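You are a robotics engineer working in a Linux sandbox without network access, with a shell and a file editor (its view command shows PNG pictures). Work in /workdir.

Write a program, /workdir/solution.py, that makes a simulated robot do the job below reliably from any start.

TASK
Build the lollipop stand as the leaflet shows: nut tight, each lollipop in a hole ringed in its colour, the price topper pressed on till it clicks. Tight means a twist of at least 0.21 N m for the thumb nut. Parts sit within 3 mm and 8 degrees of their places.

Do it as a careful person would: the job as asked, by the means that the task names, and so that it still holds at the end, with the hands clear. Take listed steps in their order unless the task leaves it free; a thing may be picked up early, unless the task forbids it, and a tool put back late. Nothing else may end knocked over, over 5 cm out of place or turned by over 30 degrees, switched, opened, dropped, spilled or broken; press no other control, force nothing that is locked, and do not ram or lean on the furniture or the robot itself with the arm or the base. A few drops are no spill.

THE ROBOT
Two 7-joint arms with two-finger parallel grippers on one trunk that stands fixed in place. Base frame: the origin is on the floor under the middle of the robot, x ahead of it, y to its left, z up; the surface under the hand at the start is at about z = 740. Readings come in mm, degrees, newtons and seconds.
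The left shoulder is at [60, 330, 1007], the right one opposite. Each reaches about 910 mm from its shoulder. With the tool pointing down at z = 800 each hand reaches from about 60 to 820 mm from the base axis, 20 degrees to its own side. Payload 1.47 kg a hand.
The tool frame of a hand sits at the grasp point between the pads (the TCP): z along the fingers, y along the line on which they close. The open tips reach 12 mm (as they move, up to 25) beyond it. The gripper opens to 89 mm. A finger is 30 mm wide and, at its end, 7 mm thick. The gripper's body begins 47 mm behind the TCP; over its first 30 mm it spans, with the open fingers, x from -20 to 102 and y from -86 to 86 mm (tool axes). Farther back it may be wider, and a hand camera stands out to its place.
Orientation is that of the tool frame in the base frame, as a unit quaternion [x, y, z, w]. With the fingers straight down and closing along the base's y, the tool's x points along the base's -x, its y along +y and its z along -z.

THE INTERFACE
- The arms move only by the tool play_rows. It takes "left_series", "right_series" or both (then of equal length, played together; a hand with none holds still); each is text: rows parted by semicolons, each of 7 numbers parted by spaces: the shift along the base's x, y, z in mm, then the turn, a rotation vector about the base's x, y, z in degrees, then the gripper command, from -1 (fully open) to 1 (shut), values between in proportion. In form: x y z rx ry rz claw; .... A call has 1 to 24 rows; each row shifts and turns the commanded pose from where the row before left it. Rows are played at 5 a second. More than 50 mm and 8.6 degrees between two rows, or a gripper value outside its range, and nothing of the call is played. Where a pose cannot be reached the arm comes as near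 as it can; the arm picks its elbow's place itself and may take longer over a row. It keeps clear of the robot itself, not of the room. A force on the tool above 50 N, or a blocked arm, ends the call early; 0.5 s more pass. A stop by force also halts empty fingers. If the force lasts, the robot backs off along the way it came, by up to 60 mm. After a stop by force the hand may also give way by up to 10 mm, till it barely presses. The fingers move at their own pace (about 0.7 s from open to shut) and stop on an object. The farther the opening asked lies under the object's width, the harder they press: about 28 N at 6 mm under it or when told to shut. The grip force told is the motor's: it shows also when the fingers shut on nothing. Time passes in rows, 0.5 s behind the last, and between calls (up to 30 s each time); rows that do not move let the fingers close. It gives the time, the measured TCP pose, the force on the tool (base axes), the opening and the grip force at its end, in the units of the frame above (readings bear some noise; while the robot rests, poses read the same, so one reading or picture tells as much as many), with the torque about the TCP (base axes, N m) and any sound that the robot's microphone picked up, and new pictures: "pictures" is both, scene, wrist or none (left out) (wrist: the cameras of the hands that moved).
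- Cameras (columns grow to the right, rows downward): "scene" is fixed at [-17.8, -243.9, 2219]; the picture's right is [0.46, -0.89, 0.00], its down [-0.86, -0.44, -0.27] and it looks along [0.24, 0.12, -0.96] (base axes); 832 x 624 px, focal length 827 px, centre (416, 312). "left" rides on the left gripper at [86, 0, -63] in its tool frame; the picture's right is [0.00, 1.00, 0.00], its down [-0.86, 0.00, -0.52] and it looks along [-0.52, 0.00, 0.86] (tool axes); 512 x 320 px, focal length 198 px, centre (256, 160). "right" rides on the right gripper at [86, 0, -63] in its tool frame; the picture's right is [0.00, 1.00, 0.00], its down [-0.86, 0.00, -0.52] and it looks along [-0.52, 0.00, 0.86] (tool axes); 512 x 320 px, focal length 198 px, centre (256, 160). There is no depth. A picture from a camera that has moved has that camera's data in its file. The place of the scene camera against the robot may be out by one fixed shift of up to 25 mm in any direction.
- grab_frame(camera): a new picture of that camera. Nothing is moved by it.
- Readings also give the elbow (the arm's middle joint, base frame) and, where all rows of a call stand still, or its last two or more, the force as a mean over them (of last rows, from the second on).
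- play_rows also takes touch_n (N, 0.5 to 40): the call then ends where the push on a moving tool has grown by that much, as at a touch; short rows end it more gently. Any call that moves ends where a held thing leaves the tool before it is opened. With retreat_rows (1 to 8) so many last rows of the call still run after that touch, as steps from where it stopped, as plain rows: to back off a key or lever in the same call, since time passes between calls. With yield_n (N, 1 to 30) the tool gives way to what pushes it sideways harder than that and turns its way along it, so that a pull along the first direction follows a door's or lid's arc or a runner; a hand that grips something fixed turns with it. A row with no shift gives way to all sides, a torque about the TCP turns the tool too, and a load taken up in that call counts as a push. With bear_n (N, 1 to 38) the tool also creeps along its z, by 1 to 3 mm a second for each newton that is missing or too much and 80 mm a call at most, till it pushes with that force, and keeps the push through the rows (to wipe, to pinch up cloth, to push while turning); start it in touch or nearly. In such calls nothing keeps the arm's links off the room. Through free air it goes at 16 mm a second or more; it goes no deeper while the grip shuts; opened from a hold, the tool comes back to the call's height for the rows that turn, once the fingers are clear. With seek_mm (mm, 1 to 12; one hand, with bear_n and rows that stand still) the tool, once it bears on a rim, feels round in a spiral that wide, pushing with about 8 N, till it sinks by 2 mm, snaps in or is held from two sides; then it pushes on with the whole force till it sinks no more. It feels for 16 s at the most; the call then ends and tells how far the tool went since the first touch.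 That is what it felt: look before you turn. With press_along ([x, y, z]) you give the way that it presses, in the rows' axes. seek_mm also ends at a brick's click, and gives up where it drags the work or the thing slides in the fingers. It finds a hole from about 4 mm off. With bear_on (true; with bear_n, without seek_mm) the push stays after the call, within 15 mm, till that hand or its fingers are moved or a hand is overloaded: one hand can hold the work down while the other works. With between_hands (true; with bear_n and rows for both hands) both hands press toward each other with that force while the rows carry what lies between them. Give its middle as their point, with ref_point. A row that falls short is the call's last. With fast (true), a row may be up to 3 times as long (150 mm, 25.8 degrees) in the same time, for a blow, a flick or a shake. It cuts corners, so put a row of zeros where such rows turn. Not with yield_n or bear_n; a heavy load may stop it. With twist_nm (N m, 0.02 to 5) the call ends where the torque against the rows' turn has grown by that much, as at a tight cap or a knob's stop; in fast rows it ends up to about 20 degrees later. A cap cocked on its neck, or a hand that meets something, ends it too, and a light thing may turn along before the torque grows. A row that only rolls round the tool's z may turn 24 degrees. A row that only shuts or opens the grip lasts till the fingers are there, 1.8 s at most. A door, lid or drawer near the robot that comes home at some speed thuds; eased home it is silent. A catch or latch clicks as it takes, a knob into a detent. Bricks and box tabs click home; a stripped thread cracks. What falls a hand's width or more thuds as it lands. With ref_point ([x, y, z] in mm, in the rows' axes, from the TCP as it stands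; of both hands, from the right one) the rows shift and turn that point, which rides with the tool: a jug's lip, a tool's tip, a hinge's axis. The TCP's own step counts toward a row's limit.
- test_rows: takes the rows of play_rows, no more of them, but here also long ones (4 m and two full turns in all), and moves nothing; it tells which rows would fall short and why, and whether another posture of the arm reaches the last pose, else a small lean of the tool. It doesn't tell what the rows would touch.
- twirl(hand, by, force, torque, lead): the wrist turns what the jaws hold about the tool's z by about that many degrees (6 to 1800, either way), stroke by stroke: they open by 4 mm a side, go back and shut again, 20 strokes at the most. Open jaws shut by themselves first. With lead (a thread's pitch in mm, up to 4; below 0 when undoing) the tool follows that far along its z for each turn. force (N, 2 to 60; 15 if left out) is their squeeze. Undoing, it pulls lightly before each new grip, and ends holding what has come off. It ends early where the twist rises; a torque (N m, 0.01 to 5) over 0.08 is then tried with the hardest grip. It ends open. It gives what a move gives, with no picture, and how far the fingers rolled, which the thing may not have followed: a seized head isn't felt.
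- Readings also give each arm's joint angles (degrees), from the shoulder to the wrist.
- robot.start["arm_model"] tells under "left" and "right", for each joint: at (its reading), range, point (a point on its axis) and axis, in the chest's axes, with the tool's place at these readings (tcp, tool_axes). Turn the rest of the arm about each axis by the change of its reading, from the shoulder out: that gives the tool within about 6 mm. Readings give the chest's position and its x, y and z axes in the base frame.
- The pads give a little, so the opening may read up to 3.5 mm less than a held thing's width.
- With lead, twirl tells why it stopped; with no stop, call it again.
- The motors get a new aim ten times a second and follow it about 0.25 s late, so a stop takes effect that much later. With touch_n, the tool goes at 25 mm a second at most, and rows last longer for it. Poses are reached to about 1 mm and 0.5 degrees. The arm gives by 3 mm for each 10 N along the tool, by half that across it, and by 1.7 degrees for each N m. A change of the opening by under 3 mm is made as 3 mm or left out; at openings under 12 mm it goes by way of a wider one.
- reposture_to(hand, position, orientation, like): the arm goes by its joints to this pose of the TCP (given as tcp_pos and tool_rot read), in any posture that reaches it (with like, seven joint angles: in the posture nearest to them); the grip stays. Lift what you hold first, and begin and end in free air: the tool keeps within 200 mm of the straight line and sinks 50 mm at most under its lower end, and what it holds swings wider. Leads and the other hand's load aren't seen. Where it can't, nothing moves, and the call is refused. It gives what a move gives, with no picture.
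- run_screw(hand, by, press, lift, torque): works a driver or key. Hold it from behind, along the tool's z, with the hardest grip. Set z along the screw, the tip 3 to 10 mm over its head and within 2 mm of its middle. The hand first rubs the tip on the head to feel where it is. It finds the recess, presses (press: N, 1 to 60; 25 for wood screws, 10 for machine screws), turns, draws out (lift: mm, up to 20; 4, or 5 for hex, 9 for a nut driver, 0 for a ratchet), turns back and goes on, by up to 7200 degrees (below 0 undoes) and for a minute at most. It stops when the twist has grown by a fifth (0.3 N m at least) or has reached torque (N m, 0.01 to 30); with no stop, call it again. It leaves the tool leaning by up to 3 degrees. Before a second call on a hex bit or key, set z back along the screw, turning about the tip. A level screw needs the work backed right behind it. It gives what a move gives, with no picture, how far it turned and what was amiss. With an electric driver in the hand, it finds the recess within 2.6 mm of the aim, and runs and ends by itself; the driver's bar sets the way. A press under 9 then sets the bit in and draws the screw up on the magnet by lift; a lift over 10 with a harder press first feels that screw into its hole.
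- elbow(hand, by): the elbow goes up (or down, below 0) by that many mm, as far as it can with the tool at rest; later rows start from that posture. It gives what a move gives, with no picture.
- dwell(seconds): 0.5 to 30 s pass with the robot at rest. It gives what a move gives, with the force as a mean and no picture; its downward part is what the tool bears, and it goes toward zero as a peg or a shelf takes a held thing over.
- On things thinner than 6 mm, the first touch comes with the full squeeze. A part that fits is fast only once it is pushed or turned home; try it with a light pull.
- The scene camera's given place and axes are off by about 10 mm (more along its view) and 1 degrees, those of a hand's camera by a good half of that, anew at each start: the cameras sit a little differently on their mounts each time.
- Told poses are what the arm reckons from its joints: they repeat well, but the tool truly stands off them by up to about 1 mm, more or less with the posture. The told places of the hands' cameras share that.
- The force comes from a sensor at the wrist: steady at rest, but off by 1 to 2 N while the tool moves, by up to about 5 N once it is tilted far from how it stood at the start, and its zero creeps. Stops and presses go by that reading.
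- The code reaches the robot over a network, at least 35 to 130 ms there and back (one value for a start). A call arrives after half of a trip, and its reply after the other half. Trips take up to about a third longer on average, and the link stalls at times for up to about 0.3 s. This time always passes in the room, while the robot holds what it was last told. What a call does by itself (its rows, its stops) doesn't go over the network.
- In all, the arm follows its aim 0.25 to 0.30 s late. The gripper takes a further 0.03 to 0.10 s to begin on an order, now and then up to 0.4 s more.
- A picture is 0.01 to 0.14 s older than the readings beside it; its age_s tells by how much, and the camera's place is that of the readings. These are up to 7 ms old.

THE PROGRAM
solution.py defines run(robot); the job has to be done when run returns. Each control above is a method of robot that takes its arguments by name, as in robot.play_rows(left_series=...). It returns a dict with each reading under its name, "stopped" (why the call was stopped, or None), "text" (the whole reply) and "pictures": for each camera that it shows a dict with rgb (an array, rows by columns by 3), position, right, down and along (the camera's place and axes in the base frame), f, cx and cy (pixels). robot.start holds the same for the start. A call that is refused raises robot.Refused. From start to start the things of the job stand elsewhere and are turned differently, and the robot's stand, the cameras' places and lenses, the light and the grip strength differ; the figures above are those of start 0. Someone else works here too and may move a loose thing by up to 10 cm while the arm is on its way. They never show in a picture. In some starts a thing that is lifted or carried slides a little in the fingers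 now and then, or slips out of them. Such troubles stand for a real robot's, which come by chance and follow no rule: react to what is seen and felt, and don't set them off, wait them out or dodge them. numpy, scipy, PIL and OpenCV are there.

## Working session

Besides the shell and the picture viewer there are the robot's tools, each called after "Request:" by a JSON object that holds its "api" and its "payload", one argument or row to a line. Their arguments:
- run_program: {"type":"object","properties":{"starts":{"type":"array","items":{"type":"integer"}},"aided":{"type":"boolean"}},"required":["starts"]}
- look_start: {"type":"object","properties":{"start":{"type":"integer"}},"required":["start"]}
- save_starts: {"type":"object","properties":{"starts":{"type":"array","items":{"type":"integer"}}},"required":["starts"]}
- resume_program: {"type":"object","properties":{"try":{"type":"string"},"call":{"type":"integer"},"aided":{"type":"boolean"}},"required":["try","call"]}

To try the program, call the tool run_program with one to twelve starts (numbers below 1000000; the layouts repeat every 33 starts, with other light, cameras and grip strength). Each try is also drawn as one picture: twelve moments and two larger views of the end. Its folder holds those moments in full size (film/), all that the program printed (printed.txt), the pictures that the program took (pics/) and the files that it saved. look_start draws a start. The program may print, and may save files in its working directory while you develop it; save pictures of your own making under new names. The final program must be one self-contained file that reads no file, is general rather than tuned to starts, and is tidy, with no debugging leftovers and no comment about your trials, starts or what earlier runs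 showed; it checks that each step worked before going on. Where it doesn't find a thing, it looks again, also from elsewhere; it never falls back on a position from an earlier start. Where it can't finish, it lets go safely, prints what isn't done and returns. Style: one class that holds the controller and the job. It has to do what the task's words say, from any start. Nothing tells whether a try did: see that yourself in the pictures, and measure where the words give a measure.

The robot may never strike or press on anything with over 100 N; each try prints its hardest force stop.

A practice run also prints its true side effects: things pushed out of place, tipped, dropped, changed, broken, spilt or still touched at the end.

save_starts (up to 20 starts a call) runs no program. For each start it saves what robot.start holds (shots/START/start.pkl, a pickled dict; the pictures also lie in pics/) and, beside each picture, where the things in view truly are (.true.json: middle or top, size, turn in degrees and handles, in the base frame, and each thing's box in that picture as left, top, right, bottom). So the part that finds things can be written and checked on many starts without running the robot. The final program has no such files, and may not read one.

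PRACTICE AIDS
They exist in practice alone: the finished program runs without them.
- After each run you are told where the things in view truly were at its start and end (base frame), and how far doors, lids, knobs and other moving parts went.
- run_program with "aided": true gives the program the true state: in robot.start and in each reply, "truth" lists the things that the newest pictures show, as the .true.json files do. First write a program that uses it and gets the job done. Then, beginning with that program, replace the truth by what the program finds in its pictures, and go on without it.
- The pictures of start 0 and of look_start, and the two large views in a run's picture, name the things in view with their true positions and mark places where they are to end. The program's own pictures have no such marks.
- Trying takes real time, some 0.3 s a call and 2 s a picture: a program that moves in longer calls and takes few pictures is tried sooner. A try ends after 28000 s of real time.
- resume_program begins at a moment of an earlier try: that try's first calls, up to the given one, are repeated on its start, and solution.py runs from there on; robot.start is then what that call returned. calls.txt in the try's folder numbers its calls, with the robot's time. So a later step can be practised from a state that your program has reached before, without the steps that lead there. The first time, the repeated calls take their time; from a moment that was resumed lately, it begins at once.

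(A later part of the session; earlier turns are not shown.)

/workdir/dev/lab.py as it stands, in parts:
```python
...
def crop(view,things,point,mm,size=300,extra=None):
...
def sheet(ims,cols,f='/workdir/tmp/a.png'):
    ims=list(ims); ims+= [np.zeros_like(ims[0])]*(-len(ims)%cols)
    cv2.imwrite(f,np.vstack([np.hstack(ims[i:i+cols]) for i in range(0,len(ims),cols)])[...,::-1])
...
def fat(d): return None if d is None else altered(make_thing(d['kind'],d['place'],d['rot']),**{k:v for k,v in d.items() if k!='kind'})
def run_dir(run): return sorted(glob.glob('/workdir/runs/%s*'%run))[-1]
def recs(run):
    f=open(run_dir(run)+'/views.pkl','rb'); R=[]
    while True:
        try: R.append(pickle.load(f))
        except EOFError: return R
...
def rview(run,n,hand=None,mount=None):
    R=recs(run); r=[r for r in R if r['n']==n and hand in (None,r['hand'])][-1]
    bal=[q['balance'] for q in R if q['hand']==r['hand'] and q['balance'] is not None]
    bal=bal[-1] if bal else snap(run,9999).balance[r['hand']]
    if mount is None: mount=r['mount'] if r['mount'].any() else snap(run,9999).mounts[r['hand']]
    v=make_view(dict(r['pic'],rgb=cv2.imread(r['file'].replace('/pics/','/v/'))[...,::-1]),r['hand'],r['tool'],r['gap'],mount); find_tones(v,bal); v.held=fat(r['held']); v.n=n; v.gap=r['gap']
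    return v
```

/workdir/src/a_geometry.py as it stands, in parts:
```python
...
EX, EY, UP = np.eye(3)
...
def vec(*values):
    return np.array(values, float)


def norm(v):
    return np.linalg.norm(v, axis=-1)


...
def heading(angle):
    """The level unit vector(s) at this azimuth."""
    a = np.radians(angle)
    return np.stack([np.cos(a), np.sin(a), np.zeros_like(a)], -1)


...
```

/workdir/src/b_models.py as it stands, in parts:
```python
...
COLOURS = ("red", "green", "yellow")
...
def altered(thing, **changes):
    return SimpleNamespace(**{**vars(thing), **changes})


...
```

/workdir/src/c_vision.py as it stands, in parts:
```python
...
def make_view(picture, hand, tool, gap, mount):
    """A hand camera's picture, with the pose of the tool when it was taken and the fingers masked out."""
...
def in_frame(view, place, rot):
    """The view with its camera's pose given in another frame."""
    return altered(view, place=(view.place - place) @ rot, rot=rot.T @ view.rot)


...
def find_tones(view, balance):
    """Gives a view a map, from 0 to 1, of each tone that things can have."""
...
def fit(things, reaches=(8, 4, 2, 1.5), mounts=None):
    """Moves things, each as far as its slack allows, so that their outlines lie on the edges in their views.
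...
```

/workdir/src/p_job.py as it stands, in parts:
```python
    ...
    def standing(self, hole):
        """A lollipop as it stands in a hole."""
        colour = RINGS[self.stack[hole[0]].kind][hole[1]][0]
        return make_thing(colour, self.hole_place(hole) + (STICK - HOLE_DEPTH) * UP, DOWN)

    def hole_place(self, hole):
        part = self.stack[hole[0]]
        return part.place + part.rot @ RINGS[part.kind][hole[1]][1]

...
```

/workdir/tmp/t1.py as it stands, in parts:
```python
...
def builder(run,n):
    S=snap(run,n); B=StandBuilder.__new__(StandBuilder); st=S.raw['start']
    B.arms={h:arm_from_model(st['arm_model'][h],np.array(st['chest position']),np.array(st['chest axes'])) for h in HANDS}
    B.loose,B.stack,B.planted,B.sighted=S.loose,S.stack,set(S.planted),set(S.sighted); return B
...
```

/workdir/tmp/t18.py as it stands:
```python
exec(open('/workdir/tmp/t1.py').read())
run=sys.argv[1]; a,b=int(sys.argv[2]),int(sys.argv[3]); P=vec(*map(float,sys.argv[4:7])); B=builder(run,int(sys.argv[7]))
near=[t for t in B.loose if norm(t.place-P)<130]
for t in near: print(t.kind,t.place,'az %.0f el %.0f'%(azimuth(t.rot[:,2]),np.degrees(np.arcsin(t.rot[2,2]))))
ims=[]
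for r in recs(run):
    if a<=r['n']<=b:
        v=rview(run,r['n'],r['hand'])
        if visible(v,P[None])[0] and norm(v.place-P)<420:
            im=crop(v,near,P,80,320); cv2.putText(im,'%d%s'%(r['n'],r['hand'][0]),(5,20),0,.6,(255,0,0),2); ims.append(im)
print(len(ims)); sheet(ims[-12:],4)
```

```bash
cd /workdir && cat src/n_seeing.py; grep -n "def delivery_costs" -A22 src/e_planning.py; grep -n "def blindness" -A14 src/e_planning.py; grep -n "def shows" -A22 src/*.py | cut -d- -f3-
```

```text
    # ---------------------------------------------------------------- seeing

    def view(self, hand):
        """A hand camera's newest picture."""
        if hand not in (self.state["pictures"] or {}):
            self.move(hand, look=True)
        view = make_view(self.state["pictures"][hand], hand, self.pose(hand), self.opening(hand), self.mounts[hand])
        if hand in self.balance:
            find_tones(view, self.balance[hand])
        return view

    def view_past_load(self, hand):
        return behind(self.view(hand), [self.carried(hand)] if self.held[hand] is not None else [])

    def built(self):
        return self.stack + [self.standing(hole) for hole in self.planted]

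    def solid(self, without=None):
        return solid_of([t for t in self.loose + self.built() if t is not without])

    def carried(self, hand):
        """What a hand holds, where it is now."""
        return put(self.held[hand], compose(self.pose(hand), pose_of(self.held[hand])))

    def gauges(self):
        """The topmost two of the parts that show well where the stand is."""
        return [t for t in self.stack if t.kind in GAUGES][-2:]

    def follow(self, fits):
        """Moves the stand to where fits of its gauges show it. Each tier has play on the post, and so a turn of its own."""
        for gauge, seen in zip(self.gauges(), fits):
            if credibility(seen) > 0.5:
                spin = wrap(azimuth(seen.rot[:, 0]) - azimuth(gauge.rot[:, 0]), 90) * (gauge.kind in RINGS)
                for part in [gauge, self.stack[0]] if gauge.kind == "large tier" and abs(spin) > 8 else [gauge]:
                    part.rot = turn(spin * UP) @ part.rot
                for part in self.stack:
                    part.place = vec(*seen.place[:2], part.place[2])

    def find_stand(self, views, region):
        """Finds the stand again by its widest part, wherever in a region it has got to. Gives how far that is."""
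        widest = self.stack[2 * (len(self.stack) > 2)]
        was = widest.place
        places = [(was, 0)] + candidates(views, widest.kind, region, 2, was[2])
        seen = max((examine(views, widest.kind, place, yaw, level=was[2]) for place, yaw in places), key=lambda t: t.support)
        if credibility(seen) < 0.5:
            raise Setback("the stand is not to be seen")
        self.follow([examine(views, t.kind, vec(*seen.place[:2], t.place[2]), 0, level=t.place[2]) for t in self.gauges()])
        return norm(widest.place - was)

    def scan(self, passes):
        """Pictures of the table from above, taken with both hands."""
        views, solid = [], self.solid()
        self.gap = dict.fromkeys(HANDS, FULL_GAP)
        for x, yaw, stops in passes:
            for y in stops:
                height = 1010 + 50 * (len(self.stack) > len(COLUMN) + 1)
                poses = {h: (vec(x, y - 300 + 300 * SIDE[h], height), tool_axes(yaw, -31)) for h in HANDS}
                if min(clearance(pose, FULL_GAP, solid) for pose in poses.values()) > 25:
                    self.play({h: self.route(h, poses[h], height) for h in HANDS}, look=True)
                    views += [self.view(h) for h in HANDS]
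        return views

    def calibrate(self, views):
        """Learns each camera's colour cast and mounting, and where the table begins, from the first pictures of it."""
        for hand in HANDS:
            self.balance[hand] = table_colour([v for v in views if v.hand == hand])
        for view in views:
            find_tones(view, self.balance[view.hand])
        marks = [altered(t, views=views) for t in detect(views, ("foot", "large tier", "block"), WHOLE_TABLE, rough=True)]
        fit(marks, (14, 8, 5, 3, 2), self.mounts)
        self.references = detect(views, [k for k in SEARCH if k not in COLOURS], WHOLE_TABLE)
        self.references = [t for t in self.references if t.kind not in ("leaflet", "topper", "peg block")]
        fit(self.references, (3, 2), self.mounts)
        self.edge = near_edge(views)

    def missing(self):
        known = [t.kind for t in self.loose + self.built()]
        return [kind for kind, count in COUNTS.items() if known.count(kind) < count]

    def count_planted(self, views):
        """Notes in which holes some views show a lollipop."""
        for hole in [*self.planted, *(hole for colour in COLOURS for hole in self.holes(colour))]:
            stands = shows(self.standing(hole), views)
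            if stands:
                self.planted.add(hole)
            elif stands is False:
                self.planted.discard(hole)

    def survey(self):
        """Finds everything on the table; while something is missing, looks again from elsewhere."""
        views = []
        for passes in SURVEYS:
            views = views[-12:] + self.scan(passes)
            if not self.balance:
                self.calibrate(views)
            if not self.stack:
                self.stack = detect(views, ["foot"], WHOLE_TABLE)
            elif self.find_stand(views, WHOLE_TABLE) > 4:
                self.sighted.clear()
            if len(self.stack) > len(COLUMN):
                self.count_planted(views)
            known = self.loose if passes is not SURVEYS[0] else []
            found = detect(views, [k for k in SEARCH if k != "foot"], WHOLE_TABLE, self.built() + known)
            found = [drooping(t, self.edge) for t in found]
            self.loose = known + found
            for thing in self.loose + self.stack:
                thing.views = []
            for thing in filter(vague, found):
                hand = "left" if thing.place[1] > 0 else "right"
                self.look_closer(hand, thing)
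                self.park(hand)
            if not self.missing():
                return
        if len(self.stack) > 2 and set(self.missing()) & set(COLOURS):
            self.search_stand(views)

    def look_round(self, hand, target, distance, count, roofs=()):
        """Pictures of a place from several sides."""
        self.park(OTHER[hand])
        self.gap[hand] = FULL_GAP
        views = []
        for pose in viewpoints(self.arms[hand], target, distance, count, self.solid(), roofs):
            self.travel(hand, pose, look=True)
            views.append(self.view(hand))
        return views

    def roofs(self, place):
        """The stand's tiers that reach over a place."""
        return [t for t in self.stack if t.kind in RINGS and t.place[2] > place[2]
                and norm(t.place[:2] - place[:2]) < norm(t.solid[:, :2]).max() + HEAD]

    def find_near(self, views, kinds, place):
        """Adds what views show round a place to the loose things: on the table, and on the tiers up to the place's height."""
        tiers, found = [t for t in self.stack if t.kind in RINGS], []
        for k, level in enumerate([TABLE] + [t.place[2] + 16 for t in tiers if t.place[2] < place[2]]):
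            found += detect([behind(view, tiers[k:]) for view in views], kinds, (place[:2] - 150, place[:2] + 150),
                            self.loose + self.built() + found, level=level)
            found = [altered(drooping(t, self.edge), views=[]) for t in found if t.stick > 0.12]
        self.loose += found
        return found

    def search_stand(self, views):
        """Looks for lollipops that have rolled under the stand's rim, or have fallen on its tiers."""
        axis = self.stack[0].place
        for hand in HANDS:
            for angle in vec(30, 90, 150) * SIDE[hand]:
                target = axis + 82 * heading(angle) + HEAD * UP
                views = views + self.look_round(hand, target, 230, 2, self.roofs(target))
        self.park(hand)
        self.find_near(views, COLOURS, axis + POST_TOP * UP)

    def look_closer(self, hand, thing):
        """Finds a loose thing afresh from nearby, within the distance that it may have been moved; else gives None."""
        views = self.look_round(hand, thing.place, 230, 3, self.roofs(thing.place))
        self.loose = [t for t in self.loose if t is not thing]
        found = self.find_near(views, [thing.kind], vec(*thing.place[:2], thing.place[2] if thing.kind in COLOURS else TABLE))
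        return min(found, key=lambda t: norm(t.place - thing.place), default=None)

    def sight_stand(self, hand):
        """Measures with one hand's camera just where the stand is and how it is turned."""
        for _ in range(3):
            if hand in self.sighted:
                return
            axis = self.stack[0].place
            views = self.look_round(hand, axis + 90 * UP, 215 + 40 * bool(self.planted), 4)
            if self.find_stand(views, (axis[:2] - 150, axis[:2] + 150)) < 15:
                marks = [altered(t, views=views) for t in self.gauges()]
                fit(self.references + marks, (5, 3, 2, 1.5), self.mounts)
                if credibility(marks[-1]) < 0.8:
                    raise Setback("the stand is not to be seen")
                self.references = self.references[:9] + marks
                self.follow(marks)
                if marks[-1].kind == "foot":
                    self.stack[0].rot = turn(post_yaw(views, self.stack[0].place) * UP)
                self.sighted.add(hand)
        if hand not in self.sighted:
            raise Setback("the stand does not stay where it is")
249:def delivery_costs(arm, poses, gap, solid, lift):
250-    """What it costs an arm to bring a thing down to each of some tool poses and to open there."""
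251-    costs = reach_costs(arm, poses, solid, lift)
252-    for k in np.flatnonzero(np.isfinite(costs)):
253-        costs[k] += tightness(min(clearance(raised(poses[k], height), gap, solid) for height in (0, 25)))
254-    return costs
255-
256-
257-def blindness(poses, targets, solid):
258-    """The cost of how nearly the view from each tool pose's camera to its target is blocked."""
259-    eyes = np.array([place + rot @ CAMERA for place, rot in poses])
260-    rays = targets + np.arange(30, 150, 5.0)[:, None, None] * unit(eyes - targets)
261-    away, nearest = cKDTree(solid[:, :3]).query(rays)
262-    return tightness((away - solid[nearest, 3]).min(0), 18, 9)
263-
264-
265-def axial_grip(kind, lean):
266-    """A lollipop's or the topper's pose in the hand that sets it upright with this lean of the tool."""
267-    rot = turn(lean * EY)
268-    if kind == "topper":
269-        return 10 * UP + SIGN * rot[:, 2], rot @ turn(180 * EY)
270-    return 15 * UP, rot
271-
257:def blindness(poses, targets, solid):
258-    """The cost of how nearly the view from each tool pose's camera to its target is blocked."""
259-    eyes = np.array([place + rot @ CAMERA for place, rot in poses])
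260-    rays = targets + np.arange(30, 150, 5.0)[:, None, None] * unit(eyes - targets)
261-    away, nearest = cKDTree(solid[:, :3]).query(rays)
262-    return tightness((away - solid[nearest, 3]).min(0), 18, 9)
263-
264-
265-def axial_grip(kind, lean):
266-    """A lollipop's or the topper's pose in the hand that sets it upright with this lean of the tool."""
267-    rot = turn(lean * EY)
268-    if kind == "topper":
269-        return 10 * UP + SIGN * rot[:, 2], rot @ turn(180 * EY)
270-    return 15 * UP, rot
271-
src/d_detect.py:229:def shows(lollipop, views):
    """Whether views show a standing lollipop's head about where it belongs; None if that place is out of their sight."""
    head = fit([altered(lollipop, views=views, slack=vec(30, 30, 1, 0.02, 0.02, 0.02))], (12, 8, 4, 2))
    return None if head.sighted < 8 else bool(head.support > 0.25 and norm(head.place - lollipop.place) < 16)


def post_yaw(views, place):
    """The turn of the square post, from where its upright edges show."""
    yaws, offsets = np.arange(0, 90, 0.25), np.arange(-1.5, 1.55, 0.1)
    normals = heading(yaws[:, None] + np.arange(0, 360, 90))
    corners = 5 * (normals + np.roll(normals, 1, 1))
    lateral, merit = np.arange(-12, 12, 0.1), 0.0
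    for view in views:
        eye = (view.place - place) * vec(1, 1, 0)
        side = np.cross(UP, unit(eye))
        points = place + lateral[:, None, None] * side + np.linspace(40, 112, 48)[:, None] * UP
        shades = np.log(sample(view.rgb, project(view, points)) + 0.04).reshape(len(lateral), 6, 8, 3).mean(2)
        edges = np.sqrt(norm(shades[6:] - shades[:-6]) + 0.01).mean(1)
        at = corners @ side * norm(eye) / (norm(eye) - corners @ unit(eye))
        inward = np.minimum(at.max(1, keepdims=True) - at, at - at.min(1, keepdims=True))
        facing = normals @ eye > 5
        weight = (inward == 0) + 0.7 * (facing & np.roll(facing, 1, 1)) * ramp(inward, 0.5, 2)
        strength = np.interp(at + offsets[:, None, None], lateral[3:-3], edges) - np.median(edges)
```

```bash
cd /workdir && python - <<'E'
import cv2,numpy as np
ims=[]
for n in ('358_right','359_right','365_right','366_right','373_right'):
    im=cv2.imread(f'runs/051_start203/v/{n}.png')[70:270,146:366]
    im=cv2.resize(im,None,fx=2.4,fy=2.4,interpolation=cv2.INTER_CUBIC); cv2.putText(im,n,(5,20),0,.7,(255,255,255),2); ims.append(im)
ims.append(ims[0]*0)
cv2.imwrite('tmp/b.png',np.vstack([np.hstack(ims[:3]),np.hstack(ims[3:])]))
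E
python tmp/t18.py 051_start203 394 457 465 124 840 457; sed -n '/^ *36[4-5] /p;/^ *371 /p' runs/051_start203/log.txt | cut -c1-500
```

```text
red [474.79 120.54 870.61] az 164 el -66
25
   364  712.6  r11 touch_n=3  r [450.0,127.5,870.3] g24.5 F[0.5,0.1,2.6] M[0.02,0.0,0.0] J[29,36,28,87,-18,64,-105] e1218 
   365  714.4  r6  [pic] r [449.7,126.9,913.0] g24.5 F[0.3,-0.4,0.0] J[28,33,28,84,-16,70,-106] e1227 
   371  722.2  r11 touch_n=3  r [451.3,126.7,881.0] g24.5 F[0.1,0.1,0.0] M[-0.01,-0.03,0.0] J[26,37,29,83,-13,69,-109] e1213 stopped in row 10 (right hand): TOUCH
```

View /workdir/tmp/b.png

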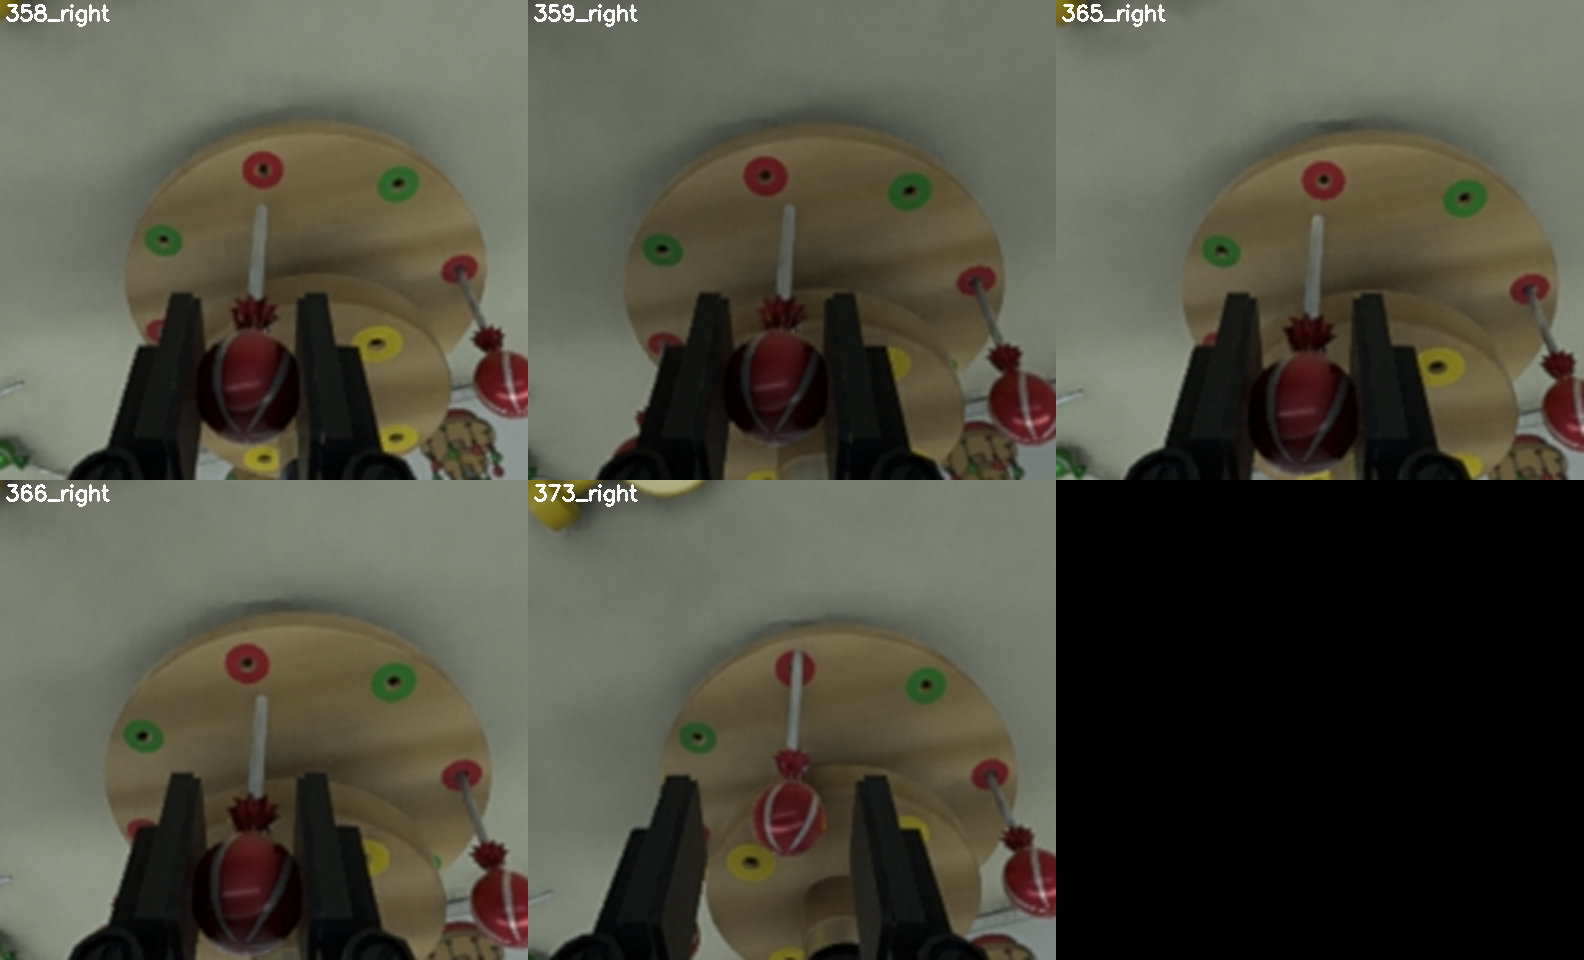

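View /workdir/tmp/a.png

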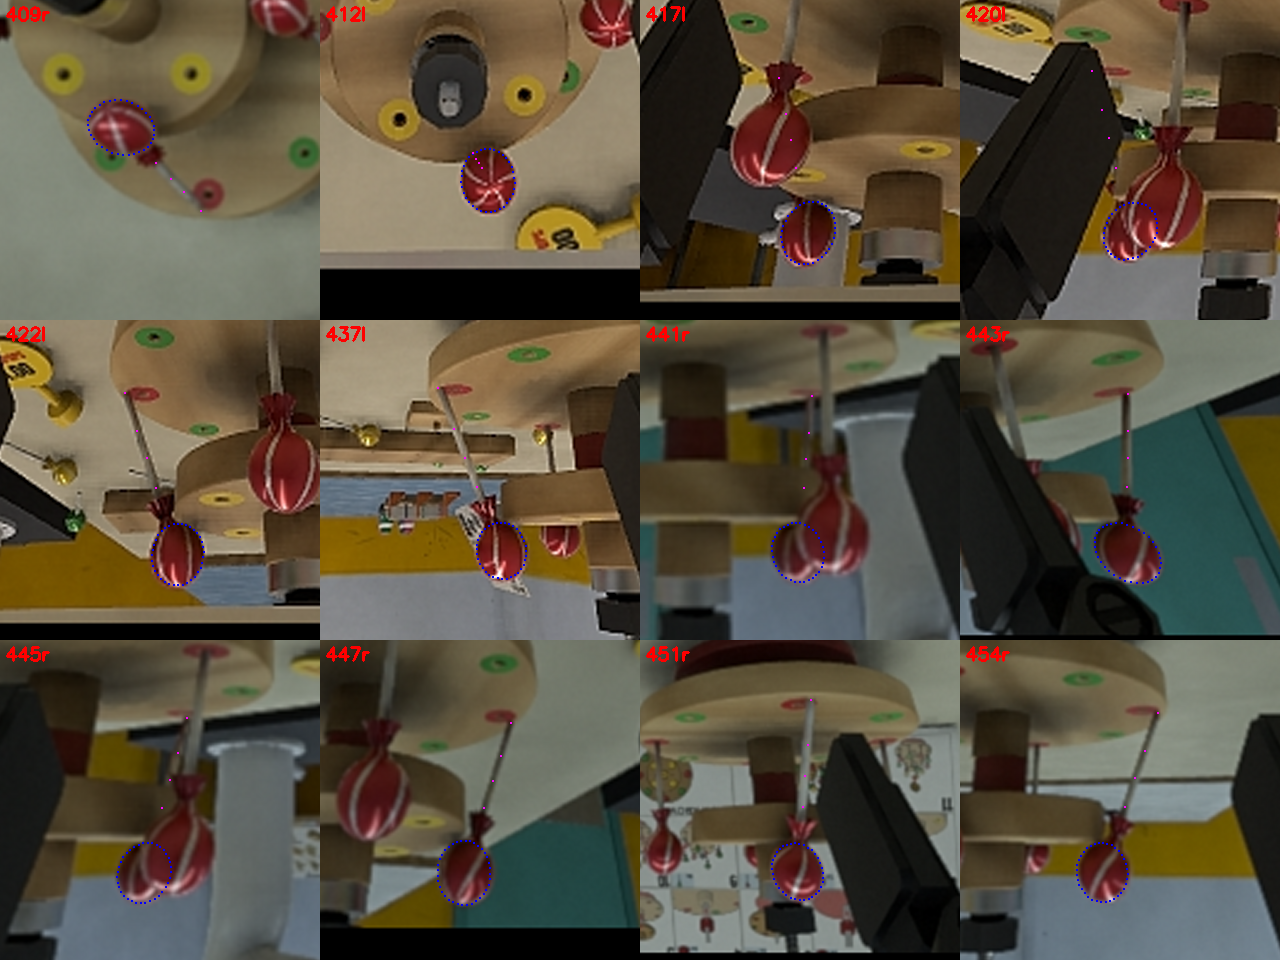

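```bash
cd /workdir && sed -n '/^def fit(/,/^def [a-z_]*(/p' src/c_vision.py | head -80; grep -n "def held_stick" -A26 src/*.py | cut -d- -f3-; sed -n '/^def recs/,$p' dev/lab.py | head -40; grep -n "def shown" -A8 src/*.py | cut -d- -f3-
```

```text
def fit(things, reaches=(8, 4, 2, 1.5), mounts=None):
    """Moves things, each as far as its slack allows, so that their outlines lie on the edges in their views.

    With mounts, the cameras' mounting errors are fitted as well. Each thing is given its support:
    the share of its outline in sight that lies on an edge."""
    count = len(things)
    stiff = np.concatenate([t.slack for t in things] + [MOUNT_SLACK] * len(HANDS)) ** -2.0
    moved = np.zeros((count + len(HANDS), 6))
    if mounts is not None:
        moved[count:] = [mounts[h] for h in HANDS]
    for reach in reaches:
        blocks = [np.zeros((0, moved.size + 4))]
        for k, thing in enumerate(things):
            for hand, offset, trust, scale, by_thing, by_mount in edge_rows(thing, reach):
                rows = np.zeros((len(offset), *moved.shape))
                rows[:, k], rows[:, count + HANDS.index(hand)] = by_thing, by_mount * (mounts is not None)
                blocks.append(np.c_[np.full(len(offset), k), offset, trust, scale, rows.reshape(len(offset), -1)])
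        table = np.concatenate(blocks)
        (owners, offsets, trusts, scales), rows = table[:, :4].T, table[:, 4:]
        change = np.zeros(moved.size)
        for spread in np.geomspace(1, 0.25, 5):
            weight = trusts / (1 + ((offsets - rows @ change) / np.maximum(0.5, spread * reach * scales)) ** 2) ** 2
            change = np.linalg.solve(rows.T * weight @ rows + np.diag(stiff), rows.T * weight @ offsets - stiff * moved.ravel())
        close = (trusts > 0) & (np.abs(offsets - rows @ change) < np.maximum(0.9, 0.9 * scales))
        moved += change.reshape(-1, 6)
        for k, (thing, (shift, spin)) in enumerate(zip(things, change.reshape(-1, 2, 3))):
            thing.place, thing.rot = thing.place + shift, turn(spin) @ thing.rot
            thing.sighted = np.sum(owners == k)
            thing.support = close[owners == k].sum() / max(thing.sighted, 15)
        if mounts is not None:
            mounts.update(zip(HANDS, moved[count:].copy()))
            for view in (v for t in things for v in t.views):
                mount_view(view, mounts[view.hand])
    return things[0]
src/d_detect.py:256:def held_stick(view, head, expected):
    """The direction of a held lollipop's stick, from a view in the tool frame, and how clearly its tip shows."""
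    best, tone = expected, view.tones["stick"]
    for span, step in ((24, 0.6), (1.2, 0.1)):
        pitch, roll = (v.ravel() for v in np.meshgrid(*[np.arange(-span, span + step / 2, step)] * 2))
        ways = turn(np.c_[roll / 2, pitch, 0 * roll]) @ best
        shaft = head + ways[:, None] * (STICK - vec(2, 4, 6, 9, 12, 16))[:, None]
        side = unit(np.cross(ways, shaft[:, 0] - view.place))
        onward = unit(np.cross(shaft[:, 0] - view.place, side))
        end = head + STICK * ways + 2 * np.cross(ways, side) * np.sign(np.sum(np.cross(ways, side) * onward, 1))[:, None]
        flanks = sample(tone, project(view, shaft[..., None, :] + side[:, None, None] * vec(-3.2, -1, 1, 3.2)[:, None]))
        brink = sample(tone, project(view, end[:, None] + onward[:, None] * vec(-2, -1, 1, 2)[:, None]))
        ridge = np.minimum(flanks[..., 1] - flanks[..., 0], flanks[..., 2] - flanks[..., 3]).mean(1)
        drop = brink @ vec(1, 1, -1, -1) / 2
        merit = np.sqrt(np.maximum(ridge, 0) * np.maximum(drop, 0)) * np.exp(-(norm(ways - expected) / 0.3) ** 2)
        best = ways[merit.argmax()]
    return best, merit.max()
def recs(run):
    f=open(run_dir(run)+'/views.pkl','rb'); R=[]
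    while True:
        try: R.append(pickle.load(f))
        except EOFError: return R
def snap(run,n):
    fs=sorted(glob.glob(run_dir(run)+'/snap*.pkl')); f=[f for f in fs if int(f[-8:-4])<=n][-1]; S=pickle.load(open(f,'rb'))
    return SimpleNamespace(n=S['n'],loose=[fat(t) for t in S['loose']],stack=[fat(t) for t in S['stack']],planted={k:fat(t) for k,t in S['planted'].items()},raw=S,**S['plain'])
def rview(run,n,hand=None,mount=None):
    R=recs(run); r=[r for r in R if r['n']==n and hand in (None,r['hand'])][-1]
    bal=[q['balance'] for q in R if q['hand']==r['hand'] and q['balance'] is not None]
    bal=bal[-1] if bal else snap(run,9999).balance[r['hand']]
    if mount is None: mount=r['mount'] if r['mount'].any() else snap(run,9999).mounts[r['hand']]
    v=make_view(dict(r['pic'],rgb=cv2.imread(r['file'].replace('/pics/','/v/'))[...,::-1]),r['hand'],r['tool'],r['gap'],mount); find_tones(v,bal); v.held=fat(r['held']); v.n=n; v.gap=r['gap']
    return v
src/c_vision.py:111:def shown(views, tone, points):
    """How much of a tone the views show at points, as a mean over the views that have them in sight."""
    total, count = np.zeros(points.shape[:-1], np.float32), 0.0
    for view in views:
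        pixels = project(view, points)
        clear = sample(view.clear, pixels)
        total, count = total + clear * sample(view.tones[tone], pixels), count + clear
    return np.float32(total / np.maximum(count, 0.7))
```

```bash
cd /workdir && sed -n '1,150p' src/c_vision.py
```

```text
# ---------------------------------------------------------------- pictures

def ramp(value, low, high):
    return np.clip((value - low) / (high - low), 0, 1)


def log_colours(rgb):
    """Redness, yellowness and brightness of each pixel, on log scales."""
    red, green, blue = np.log(cv2.GaussianBlur(rgb.astype(np.float32), (0, 0), 0.6) + 6).transpose(2, 0, 1)
    return np.dstack([red - green, green - blue, (red + green + blue) / 3])


def make_view(picture, hand, tool, gap, mount):
    """A hand camera's picture, with the pose of the tool when it was taken and the fingers masked out."""
    told = Rotation.from_matrix(np.array([picture["right"], picture["down"], picture["along"]]).T).as_matrix()
    view = SimpleNamespace(hand=hand, tool=tool, told=(np.array(picture["position"]), told), f=picture["f"],
                           centre=vec(picture["cx"], picture["cy"]) - 0.5, rgb=np.array(picture["rgb"], np.uint8),
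                           clear=np.full(picture["rgb"].shape[:2], 255, np.uint8))
    mount_view(view, mount)
    margin = 0.7 if mount.any() else 3.0
    for low, high in gripper_boxes(gap)[:FINGER_BOXES]:
        paint_out(view.clear, view, tool[0] + box_corners(low - margin, high + margin) @ tool[1].T)
    return view


def paint_out(layer, view, points, border=1):
    """Sets a picture layer to zero over the hull of some points."""
    points = points[(points - view.place) @ view.rot[:, 2] > 15]
    if len(points) > 2:
        hull = cv2.convexHull(np.round(project(view, points)).astype(np.int32))
        cv2.fillConvexPoly(layer, hull, 0)
        cv2.polylines(layer, [hull], True, 0, border)


def behind(view, things):
    """The view without what these things hide."""
    clear = view.clear.copy()
    for thing in things:
        for _, points, _ in outline(view, thing):
            paint_out(clear, view, points, 5)
    return altered(view, clear=clear)


def in_frame(view, place, rot):
    """The view with its camera's pose given in another frame."""
    return altered(view, place=(view.place - place) @ rot, rot=rot.T @ view.rot)


def mount_view(view, mount):
    """Corrects a view's camera pose by a mounting error: a shift and a turn in the camera's axes."""
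    place, rot = view.told
    view.place, view.rot = place + rot @ mount[:3], rot @ turn(mount[3:])


def table_colour(views):
    """The table's redness and yellowness as one camera sees it."""
    points = grid_points(vec(380, -550), vec(680, 650), 8, TABLE)
    colours = [255 * sample(log_colours(v.rgb), project(v, points))[visible(v, points)] for v in views]
    return np.median(np.concatenate(colours), 0)[:2]


def find_tones(view, balance):
    """Gives a view a map, from 0 to 1, of each tone that things can have."""
    colours = log_colours(view.rgb)
    a, b = colours[..., 0] - np.float32(balance[0]), colours[..., 1] - np.float32(balance[1])
    plain = 1 - ramp(np.hypot(a, b), 0.045, 0.1)
    lit = colours[..., 2][(plain > 0.9) & (colours[..., 2] > 4.3)]
    light = colours[..., 2] - np.float32(np.median(lit) if len(lit) > 3000 else 4.9)
    grey = 1 - ramp(np.abs(a), 0.15, 0.3)
    red, yellow = ramp(a - np.maximum(b, 0), 0.15, 0.45), ramp(b - a, 0.17, 0.5) * ramp(a, -0.12, -0.02)
    dark = ramp(-light, 0.55, 0.95)
    shade = np.clip(cv2.medianBlur(np.uint8(40 * colours[..., 2]), 17) / 40 - colours[..., 2], 0, 0.4)
    wood, table = ramp(a, 0.04, 0.11) * ramp(b, 0.04, 0.13) * (1 - red) * (1 - yellow), plain * (1 - dark)
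    tones = {
        "red": red, "yellow": yellow, "green": ramp(-a, 0.05, 0.35) * ramp(b, -0.05, 0.1),
        "wood": wood, "table": table, "ground": np.maximum(wood, table),
        "pale": np.maximum(ramp(-b, 0.02, 0.08), ramp(light, 0.3, 0.45)) * grey * (1 - dark),
        "black": dark * grey * (1 - ramp(b, 0.1, 0.3)), "dark": dark,
        "stick": 1 - ramp(b + np.maximum(a, 0) - shade, 0.0, 0.35),
        "white": ramp(np.clip(light, -0.5, 0.5) - 3 * np.clip(b, -0.2, 0.3) - 2 * np.clip(np.abs(a), 0.1, 0.3), -1, 1),
    }
    view.tones = {tone: np.uint8(255 * level + 0.5) for tone, level in tones.items()}


def project(view, points):
    local = (points - view.place) @ view.rot
    return view.centre + view.f * np.clip(local[..., :2] / np.maximum(local[..., 2:], 1e-3), -50, 50)


def sample(layer, pixels):
    """A picture layer's values at pixels, as shares of 255; zero outside the picture."""
    shape = pixels.shape[:-1]
    count = int(np.prod(shape))
    padded = np.zeros((count // 1024 + 1, 1024, 2), np.float32)
    padded.reshape(-1, 2)[:count] = pixels.reshape(-1, 2)
    values = cv2.remap(layer, padded, None, cv2.INTER_LINEAR)
    return values.reshape(-1, *layer.shape[2:])[:count].reshape(*shape, *layer.shape[2:]) / np.float32(255)


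def visible(view, points):
    return sample(view.clear, project(view, points)) > 0.99


def grid_points(low, high, step, z):
    x, y = np.meshgrid(np.arange(low[0], high[0], step), np.arange(low[1], high[1], step), indexing="ij")
    return np.dstack([x, y, np.full_like(x, z)])


def shown(views, tone, points):
    """How much of a tone the views show at points, as a mean over the views that have them in sight."""
    total, count = np.zeros(points.shape[:-1], np.float32), 0.0
    for view in views:
        pixels = project(view, points)
        clear = sample(view.clear, pixels)
        total, count = total + clear * sample(view.tones[tone], pixels), count + clear
    return np.float32(total / np.maximum(count, 0.7))


# ---------------------------------------------------------- fitting models

def outline(view, thing):
    """Each part of a thing with its outline in a view: points on it, and the way out of it at each."""
    eye = (view.place - thing.place) @ thing.rot
    for part in thing.parts:
        points, along, face, other = part.edges(eye)
        sight = points - eye
        rim = (np.sum(sight * face, 1) < 0) != (np.sum(sight * other, 1) < 0)
        out = np.cross(along[rim], sight[rim])
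        out *= np.sign(np.sum(out * (face + other)[rim], 1))[:, None]
        yield part, thing.place + points[rim] @ thing.rot.T, out @ thing.rot.T


def find_edges(view, tone, points, out, reach):
    """Looks across an outline, up to reach mm each way, for where a tone ends.

    Gives the offsets in pixels, which of them count, and the pixels' change for a shift of each point."""
    local, normal = (points - view.place) @ view.rot, unit((out @ view.rot)[:, :2])
    scale = view.f / local[:, 2]
    span = np.clip(reach * scale, 1.5, 14)[:, None]
    offsets = np.arange(-np.ceil(span.max()) - 3, np.ceil(span.max()) + 3.1, 0.5)
    pixels = project(view, points)[:, None] + offsets[:, None] * normal[:, None]
    colours, clear = sample(view.rgb, pixels), sample(view.clear, pixels)
    step = norm(colours[:, 7:-5] - colours[:, 5:-7])
    gate = clear[:, :-12] * clear[:, 12:]
    if tone:
        level = sample(view.tones[tone], pixels)
        gate = gate * (level[:, 1:-11] + level[:, 3:-9] - level[:, 9:-3] - level[:, 11:-1]) / 2
    offsets = offsets[6:-6]
```

```bash
cd /workdir && cat > tmp/t32.py <<'E'
exec(open('/workdir/tmp/t1.py').read())
import re
run='051_start203'; B=builder(run,373)
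hole=min(B.planted,key=lambda h:norm(B.hole_place(h)[:2]-vec(451,126)))
v=rview(run,373,'right'); L=B.standing(hole); print(L.place)
h=fit([altered(L,views=[v],slack=vec(30,30,1,.02,.02,.02))],(12,8,4,2)); print('shows',h.place-L.place,h.support,h.sighted)
ims=[crop(v,[L,h],L.place,45,400)]
for n in (359,366):
    v=rview(run,n,'right'); held=v.held; tv=in_frame(v,*v.tool); print(n,held.place,held.rot[:,2])
    for z in (-6,-2,2,6,10,14,18):
        for sl in (vec(1.2,.3,3.5,.02,.02,.02),vec(4,.3,8,.02,.02,.02)):
            f=fit([altered(held,place=vec(0,0,z),views=[tv],slack=sl)],(6,3,2,1.5)); print('  ',z,f.place,'%.2f'%f.support,f.sighted,end='')
        print()
    f=fit([altered(held,views=[tv],slack=vec(1.2,.3,3.5,.02,.02,.02))],(6,3,2,1.5))
    ims.append(crop(tv,[f],f.place,35,400))
sheet(ims,3)
E
python tmp/t32.py
```

```text
[451.66 126.13 863.99]
shows [11.58 -5.11 -0.  ] 0.2777777777777778 36
359 [-0.2   0.01 11.78] [-0.03  0.04  1.  ]
   -6 [-0.1  -0.01 -8.48] 0.05 21   -6 [-4.39  0.08 -7.38] 0.09 23
   -2 [-0.31 -0.03 -8.87] 0.05 21   -2 [-0.28  0.   -3.3 ] 0.05 20
   2 [ 0.57  0.08 11.1 ] 0.68 22   2 [ 0.82  0.04 11.06] 0.73 22
   6 [ 0.49  0.04 11.29] 0.73 22   6 [ 0.14  0.03 11.52] 0.73 22
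   10 [ 0.15  0.03 11.51] 0.73 22   10 [-0.1   0.03 11.61] 0.68 22
   14 [-0.08 -0.   11.78] 0.68 22   14 [ 0.57  0.04 11.3 ] 0.67 21
   18 [ 0.57 -0.01 22.46] 0.46 24   18 [-1.11  0.02 24.55] 0.40 25
366 [-0.   -0.03 15.66] [-0.11  0.04  0.99]
   -6 [ -0.36   0.02 -10.15] 0.10 21   -6 [ -0.88   0.01 -10.02] 0.10 21
   -2 [0.76 0.06 3.65] 0.67 21   -2 [1.25 0.07 3.39] 0.67 21
   2 [0.52 0.07 3.81] 0.67 21   2 [1.25 0.07 3.33] 0.67 21
   6 [0.33 0.05 3.96] 0.67 21   6 [1.02 0.05 3.52] 0.67 21
   10 [ 0.5   0.03 15.24] 0.43 23   10 [-6.07  0.03 11.86] 0.40 25
   14 [-0.1  -0.01 16.05] 0.39 23   14 [-2.42 -0.04 18.38] 0.35 23
   18 [-0.1  -0.   17.52] 0.30 23   18 [-2.76 -0.05 18.7 ] 0.32 25
```

View /workdir/tmp/a.png

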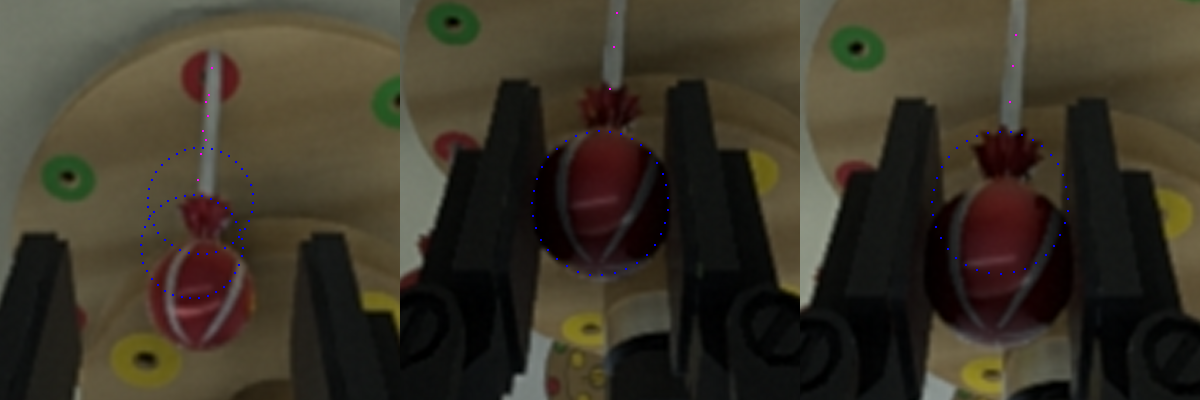

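```bash
cd /workdir && grep -n "^TIGHT.*\(travel\|lift\|plant/\)" runs/051_*/log.txt | cut -c1-150; cat > tmp/t33.py <<'E'
exec(open('/workdir/tmp/t1.py').read())
import re,os
from multiprocessing import Pool
def mk(r):
    v=make_view(dict(r['pic'],rgb=cv2.imread(r['file'])[...,::-1]),r['hand'],r['tool'],r['gap'],r['mount']); find_tones(v,r['balance']); return v
def one(run):
    out=[]; R=recs(run); first={}
    for r in R: first.setdefault((r['n'],r['hand']),r)
    ns=sorted(int(f[-8:-4]) for f in glob.glob(run_dir(run)+'/snap*.pkl')); prev=set()
    for n in ns:
        B=builder(run,n); new=B.planted-prev; prev=B.planted
        rs=[r for (m,h),r in first.items() if m==n]
        if len(new)==1 and len(rs)==1:
            L=B.standing(next(iter(new))); v=mk(rs[0])
            F=[fit([altered(L,place=L.place+d,views=[v],slack=vec(30,30,1,.02,.02,.02))],(12,8,4,2)) for d in [0*UP,*(15*heading(a) for a in (0,90,180,270))]]
            b=max(F,key=lambda t:t.support)
            out.append(('S',run,n,L.kind,F[0].support,norm(F[0].place-L.place),F[0].sighted,b.support,norm(b.place-L.place),b.sighted))
    lines=open(run_dir(run)+'/log.txt').read().split('\n')
    for i,l in enumerate(lines):
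        if l.startswith('   => aim_stick'):
            m=re.match(r' *(\d+) ',lines[i-1])
            if not m: continue
            rs=[r for (k,h),r in first.items() if k==int(m[1])]
            if len(rs)!=1: continue
            v=mk(rs[0]); v=in_frame(v,*v.tool); held=fat(rs[0]['held'])
            F=[fit([altered(held,place=held.place+d*UP,views=[v],slack=vec(1.2,.3,3.5,.02,.02,.02))],(6,3,2,1.5)) for d in (0,5,-5,-10,-15)]
            b=max(F,key=lambda t:t.support)
            out.append(('A',run,int(m[1]),held.kind,F[0].support,F[0].place[2],F[0].sighted,b.support,b.place[2],b.sighted))
    return out
runs=[os.path.basename(d) for d in sorted(glob.glob('/workdir/runs/04[89]_*')+glob.glob('/workdir/runs/05[01]_*'))]
with Pool(os.cpu_count()) as p: O=sum(p.map(one,runs),[])
pickle.dump(O,open('/workdir/tmp/t33.pkl','wb'))
for tag in 'SA':
    for kind in COLOURS:
        X=np.array([o[4:] for o in O if o[0]==tag and o[3]==kind],float)
        print(tag,kind,len(X)); print(np.percentile(X,[0,2,50,98,100],axis=0).round(2))
for o in O:
    if o[0]=='S' and (o[8]>10 or o[7]<.4) or o[0]=='A' and abs(o[8]-o[5])>1.5: print(o[:4],np.round(o[4:],2))
E
time python tmp/t33.py
```

```text
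runs/051_start139/log.txt:654:TIGHT 561 travel/approach right leaflet 4.6 34/42 ends 30.0 15.0
runs/051_start139/log.txt:664:TIGHT 570 travel/hand_over right leaflet 7.7 7/70 ends 17.0 30.0
runs/051_start200/log.txt:694:TIGHT 617 travel/approach left red* 0.7 42/42 ends 29.5 0.7
runs/051_start201/log.txt:560:TIGHT 472 lift/pick left red* 1.8 2/5 ends 2.4 19.0
runs/051_start202/log.txt:470:TIGHT 370 plant/persist left small tier* 7.6 1/4 ends 5.7 30.0
runs/051_start203/log.txt:1342:TIGHT 995 lift/pick right yellow* 0.5 4/5 ends 8.7 5.8
runs/051_start204/log.txt:936:TIGHT 722 travel/approach right leaflet 6.5 20/20 ends 30.0 6.5
runs/051_start204/log.txt:944:TIGHT 727 lift/pick right leaflet 3.1 4/5 ends 4.4 3.1
runs/051_start204/log.txt:949:TIGHT 733 travel/hand_over right leaflet 0.3 1/74 ends 3.1 30.0
S red 160
[[ 0.28  0.27 36.    0.28  0.27 36.  ]
 [ 0.56  1.16 36.    0.61  0.87 36.  ]
 [ 0.75  5.1  36.    0.75  5.1  36.  ]
 [ 0.86  9.37 36.    0.86  9.37 36.  ]
 [ 0.92 12.66 36.    0.92 12.66 36.  ]]
S green 155
[[ 0.5   0.35 36.    0.56  0.7  36.  ]
 [ 0.53  1.33 36.    0.61  1.16 36.  ]
 [ 0.69  5.29 36.    0.72  5.09 36.  ]
 [ 0.83  8.01 36.    0.86  8.17 36.  ]
 [ 0.89  9.16 36.    0.89  9.16 36.  ]]
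S yellow 152
[[ 0.39  0.59 36.    0.39  0.59 36.  ]
 [ 0.44  0.91 36.    0.56  0.93 36.  ]
 [ 0.69  4.89 36.    0.72  5.16 36.  ]
 [ 0.86  7.99 36.    0.86  7.98 36.  ]
 [ 0.89  9.5  36.    0.92  9.52 36.  ]]
A red 166
[[ 0.38 11.46 22.    0.46  3.95 21.  ]
 [ 0.45 13.45 22.    0.53 12.44 22.  ]
 [ 0.68 16.85 23.    0.71 16.75 23.  ]
 [ 0.87 18.34 24.7   0.87 18.41 24.  ]
 [ 0.91 18.55 25.    0.91 18.56 25.  ]]
A green 160
[[ 0.48 12.28 22.    0.48 12.28 22.  ]
 [ 0.55 13.72 22.    0.59 13.28 22.  ]
 [ 0.71 16.72 23.    0.74 16.58 23.  ]
 [ 0.88 18.26 25.    0.88 18.3  24.  ]
 [ 0.96 18.54 25.    0.96 18.59 25.  ]]
A yellow 166
[[ 0.27 11.09 22.    0.38  6.59 21.  ]
 [ 0.45 12.27 22.    0.48 11.69 22.  ]
 [ 0.7  16.62 23.    0.73 16.51 23.  ]
 [ 0.83 19.82 25.    0.86 19.72 25.  ]
 [ 0.91 21.34 26.    0.91 20.61 26.  ]]
('S', '048_start149', 592, 'yellow') [ 0.39  3.31 36.    0.39  3.31 36.  ]
('A', '048_start152', 228, 'red') [ 0.52 16.35 23.    0.65 14.3  23.  ]
('A', '048_start155', 541, 'yellow') [ 0.46 17.11 24.    0.68 14.74 22.  ]
('A', '049_start136', 543, 'yellow') [ 0.52 16.51 23.    0.57 14.29 23.  ]
('S', '050_start139', 280, 'red') [ 0.72 12.22 36.    0.75 12.31 36.  ]
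('A', '050_start139', 222, 'red') [ 0.52 16.98 23.    0.57 15.46 23.  ]
('A', '050_start139', 622, 'yellow') [ 0.27 21.34 26.    0.43 17.69 23.  ]
('S', '051_start203', 373, 'red') [ 0.28 12.66 36.    0.28 12.66 36.  ]
('A', '051_start203', 366, 'red') [ 0.43 15.66 23.    0.71  3.95 21.  ]
('A', '051_start204', 747, 'yellow') [ 0.35 17.65 23.    0.38  6.59 21.  ]
real	0m18.014s
user	0m29.629s
sys	0m1.762s
```

```bash
cd /workdir && ./lg 051_start204 640 760 | cut -c1-150 | grep -v "^ \[" | grep "aim_stick\|touch_n=3\|SETBACK\|pick\|hand_over\|lay_down" | cut -c1-140; cat > tmp/t34.py <<'E'
exec(open('/workdir/tmp/t1.py').read())
import re
run='051_start204'; lines=open(run_dir(run)+'/log.txt').read().split('\n'); ims=[]
for i,l in enumerate(lines):
    m=re.match(r' *(\d+) ',lines[i-1])
    if l.startswith('   => aim_stick') and m and 640<int(m[1])<765:
        v=rview(run,int(m[1])); tv=in_frame(v,*v.tool); z=[float(x) for x in l.split('head [')[1].split(']')[0].split()]
        f=altered(v.held,place=vec(*z)); im=crop(tv,[f],vec(0,0,35),42,380); cv2.putText(im,m[1],(5,20),0,.7,(255,255,255),2); ims.append(im)
sheet(ims[:8],4)
E
python tmp/t34.py
```

```text
 => pick ['yellow[-41.6 -0. 14.1] az-0 el7 s0.64'] cpu0.5
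## hand_over left 0 pose([ 0. 0. -15.] lean[0. 0. 0.] yaw-0) @642
 => hand_over ['yellow[ 0. 0. 15.] az0 el90 s0.64'] cpu1.1
## aim_stick right [ 625.5 -112.1 858. ] [[ 0.3 -1. 0. ]
 => aim_stick hole [ 625.5 -112.1 858. ] tip [ -2.6 -1.4 100.4] head [ 0.1 0. 18. ] cpu0.1
 663 1302.8 r11 touch_n=3 r [625.6,-111.3,961.5] g24.8 F[-1.1,0.0,0.1] T
## aim_stick right [ 625.3 -112.2 858. ] [[ 0.3 -1. 0. ]
 => aim_stick hole [ 625.3 -112.2 858. ] tip [-12.8 1.5 101.8] head [-3.1 0. 19.9] cpu0.1
 670 1311.6 r11 touch_n=3 r [625.1,-112.9,961.6] g24.8 F[-1.0,0.0,0.0] T
## aim_stick right [ 625.3 -112.3 858. ] [[ 0.3 -1. 0. ]
 => aim_stick hole [ 625.3 -112.3 858. ] tip [ -5.7 -0. 102.3] head [-3.1 0.1 19.9] cpu0.1
 677 1320.2 r11 touch_n=3 r [626.6,-116.9,961.4] g24.8 F[-1.0,0.0,0.2] T
## aim_stick right [ 625.3 -112.3 858. ] [[ 0.3 -1. 0. ]
 => aim_stick hole [ 625.3 -112.3 858. ] tip [ -3.9 -0.6 102.3] head [-3.2 0.2 19.8] cpu0.1
 684 1328.8 r11 touch_n=3 r [626.1,-113.2,961.3] g24.8 F[-1.0,0.1,0.2] T
## aim_stick right [ 625.5 -112.3 858. ] [[ 0.3 -1. 0. ]
 => aim_stick hole [ 625.5 -112.3 858. ] tip [ -3.7 -0.1 102.3] head [-3.3 0.1 19.8] cpu0.1
 691 1337.6 r11 touch_n=3 r [627.9,-119.4,961.0] g24.8 F[-1.3,-0.1,0.8] T
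## aim_stick right [ 625.4 -112.3 858. ] [[ 0.3 -1. 0. ]
 => aim_stick hole [ 625.4 -112.3 858. ] tip [ -3.6 0. 102. ] head [-2.7 0.2 19.5] cpu0.1
 698 1347.9 r11 touch_n=3 r [625.3,-112.2,961.1] g24.8 F[-1.1,-0.3,0.3] T
!! SETBACK the yellow lollipop does not go into its hole
## lay_down right @701
 => lay_down [] cpu2.3
## pick yellow[ 685.1 -366.9 752.5] az8 el-7 s0.65 grasp(right [ 727.4 -360.9 766.5] lean[0. 0. 0.] yaw-172 o26 w4.0 c0.5) @718
TIGHT 723 descend/pick right leaflet 4.2 4/4 ends 6.5 4.2
TIGHT 724 descend/pick right leaflet 4.4 1/3 ends 4.2 4.8
TIGHT 727 lift/pick right leaflet 3.1 4/5 ends 4.4 3.1
 => pick ['yellow[-42.7 0. 14.2] az-0 el8 s0.69'] cpu0.2
## hand_over right -10 pose([ 2.6 0. -14.8] lean[ 0. 170. 0.] yaw-180) @727
TIGHT 733 travel/hand_over right leaflet 0.3 1/74 ends 3.1 30.0
 => hand_over ['yellow[ 0. 0. 15.] az180 el80 s0.69'] cpu4.5
## aim_stick left [649.9 -58.2 858. ] [[ 1. -0.3 0.2]
 => aim_stick hole [649.9 -58.2 858. ] tip [-17.1 0.9 98.2] head [ 0.6 0.2 17.7] cpu0.1
 752 1450.3 r11 touch_n=3 l [645.9,-57.2,949.9] g24.8 F[0.7,-0.8,0.5] T
## pick yellow[ 672.3 -311.4 752.5] az98 el-7 s0.55 grasp(right [ 664.5 -259.5 766.5] lean[0. 0. 0.] yaw98 o26 w4.0 c2.2) @754
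```

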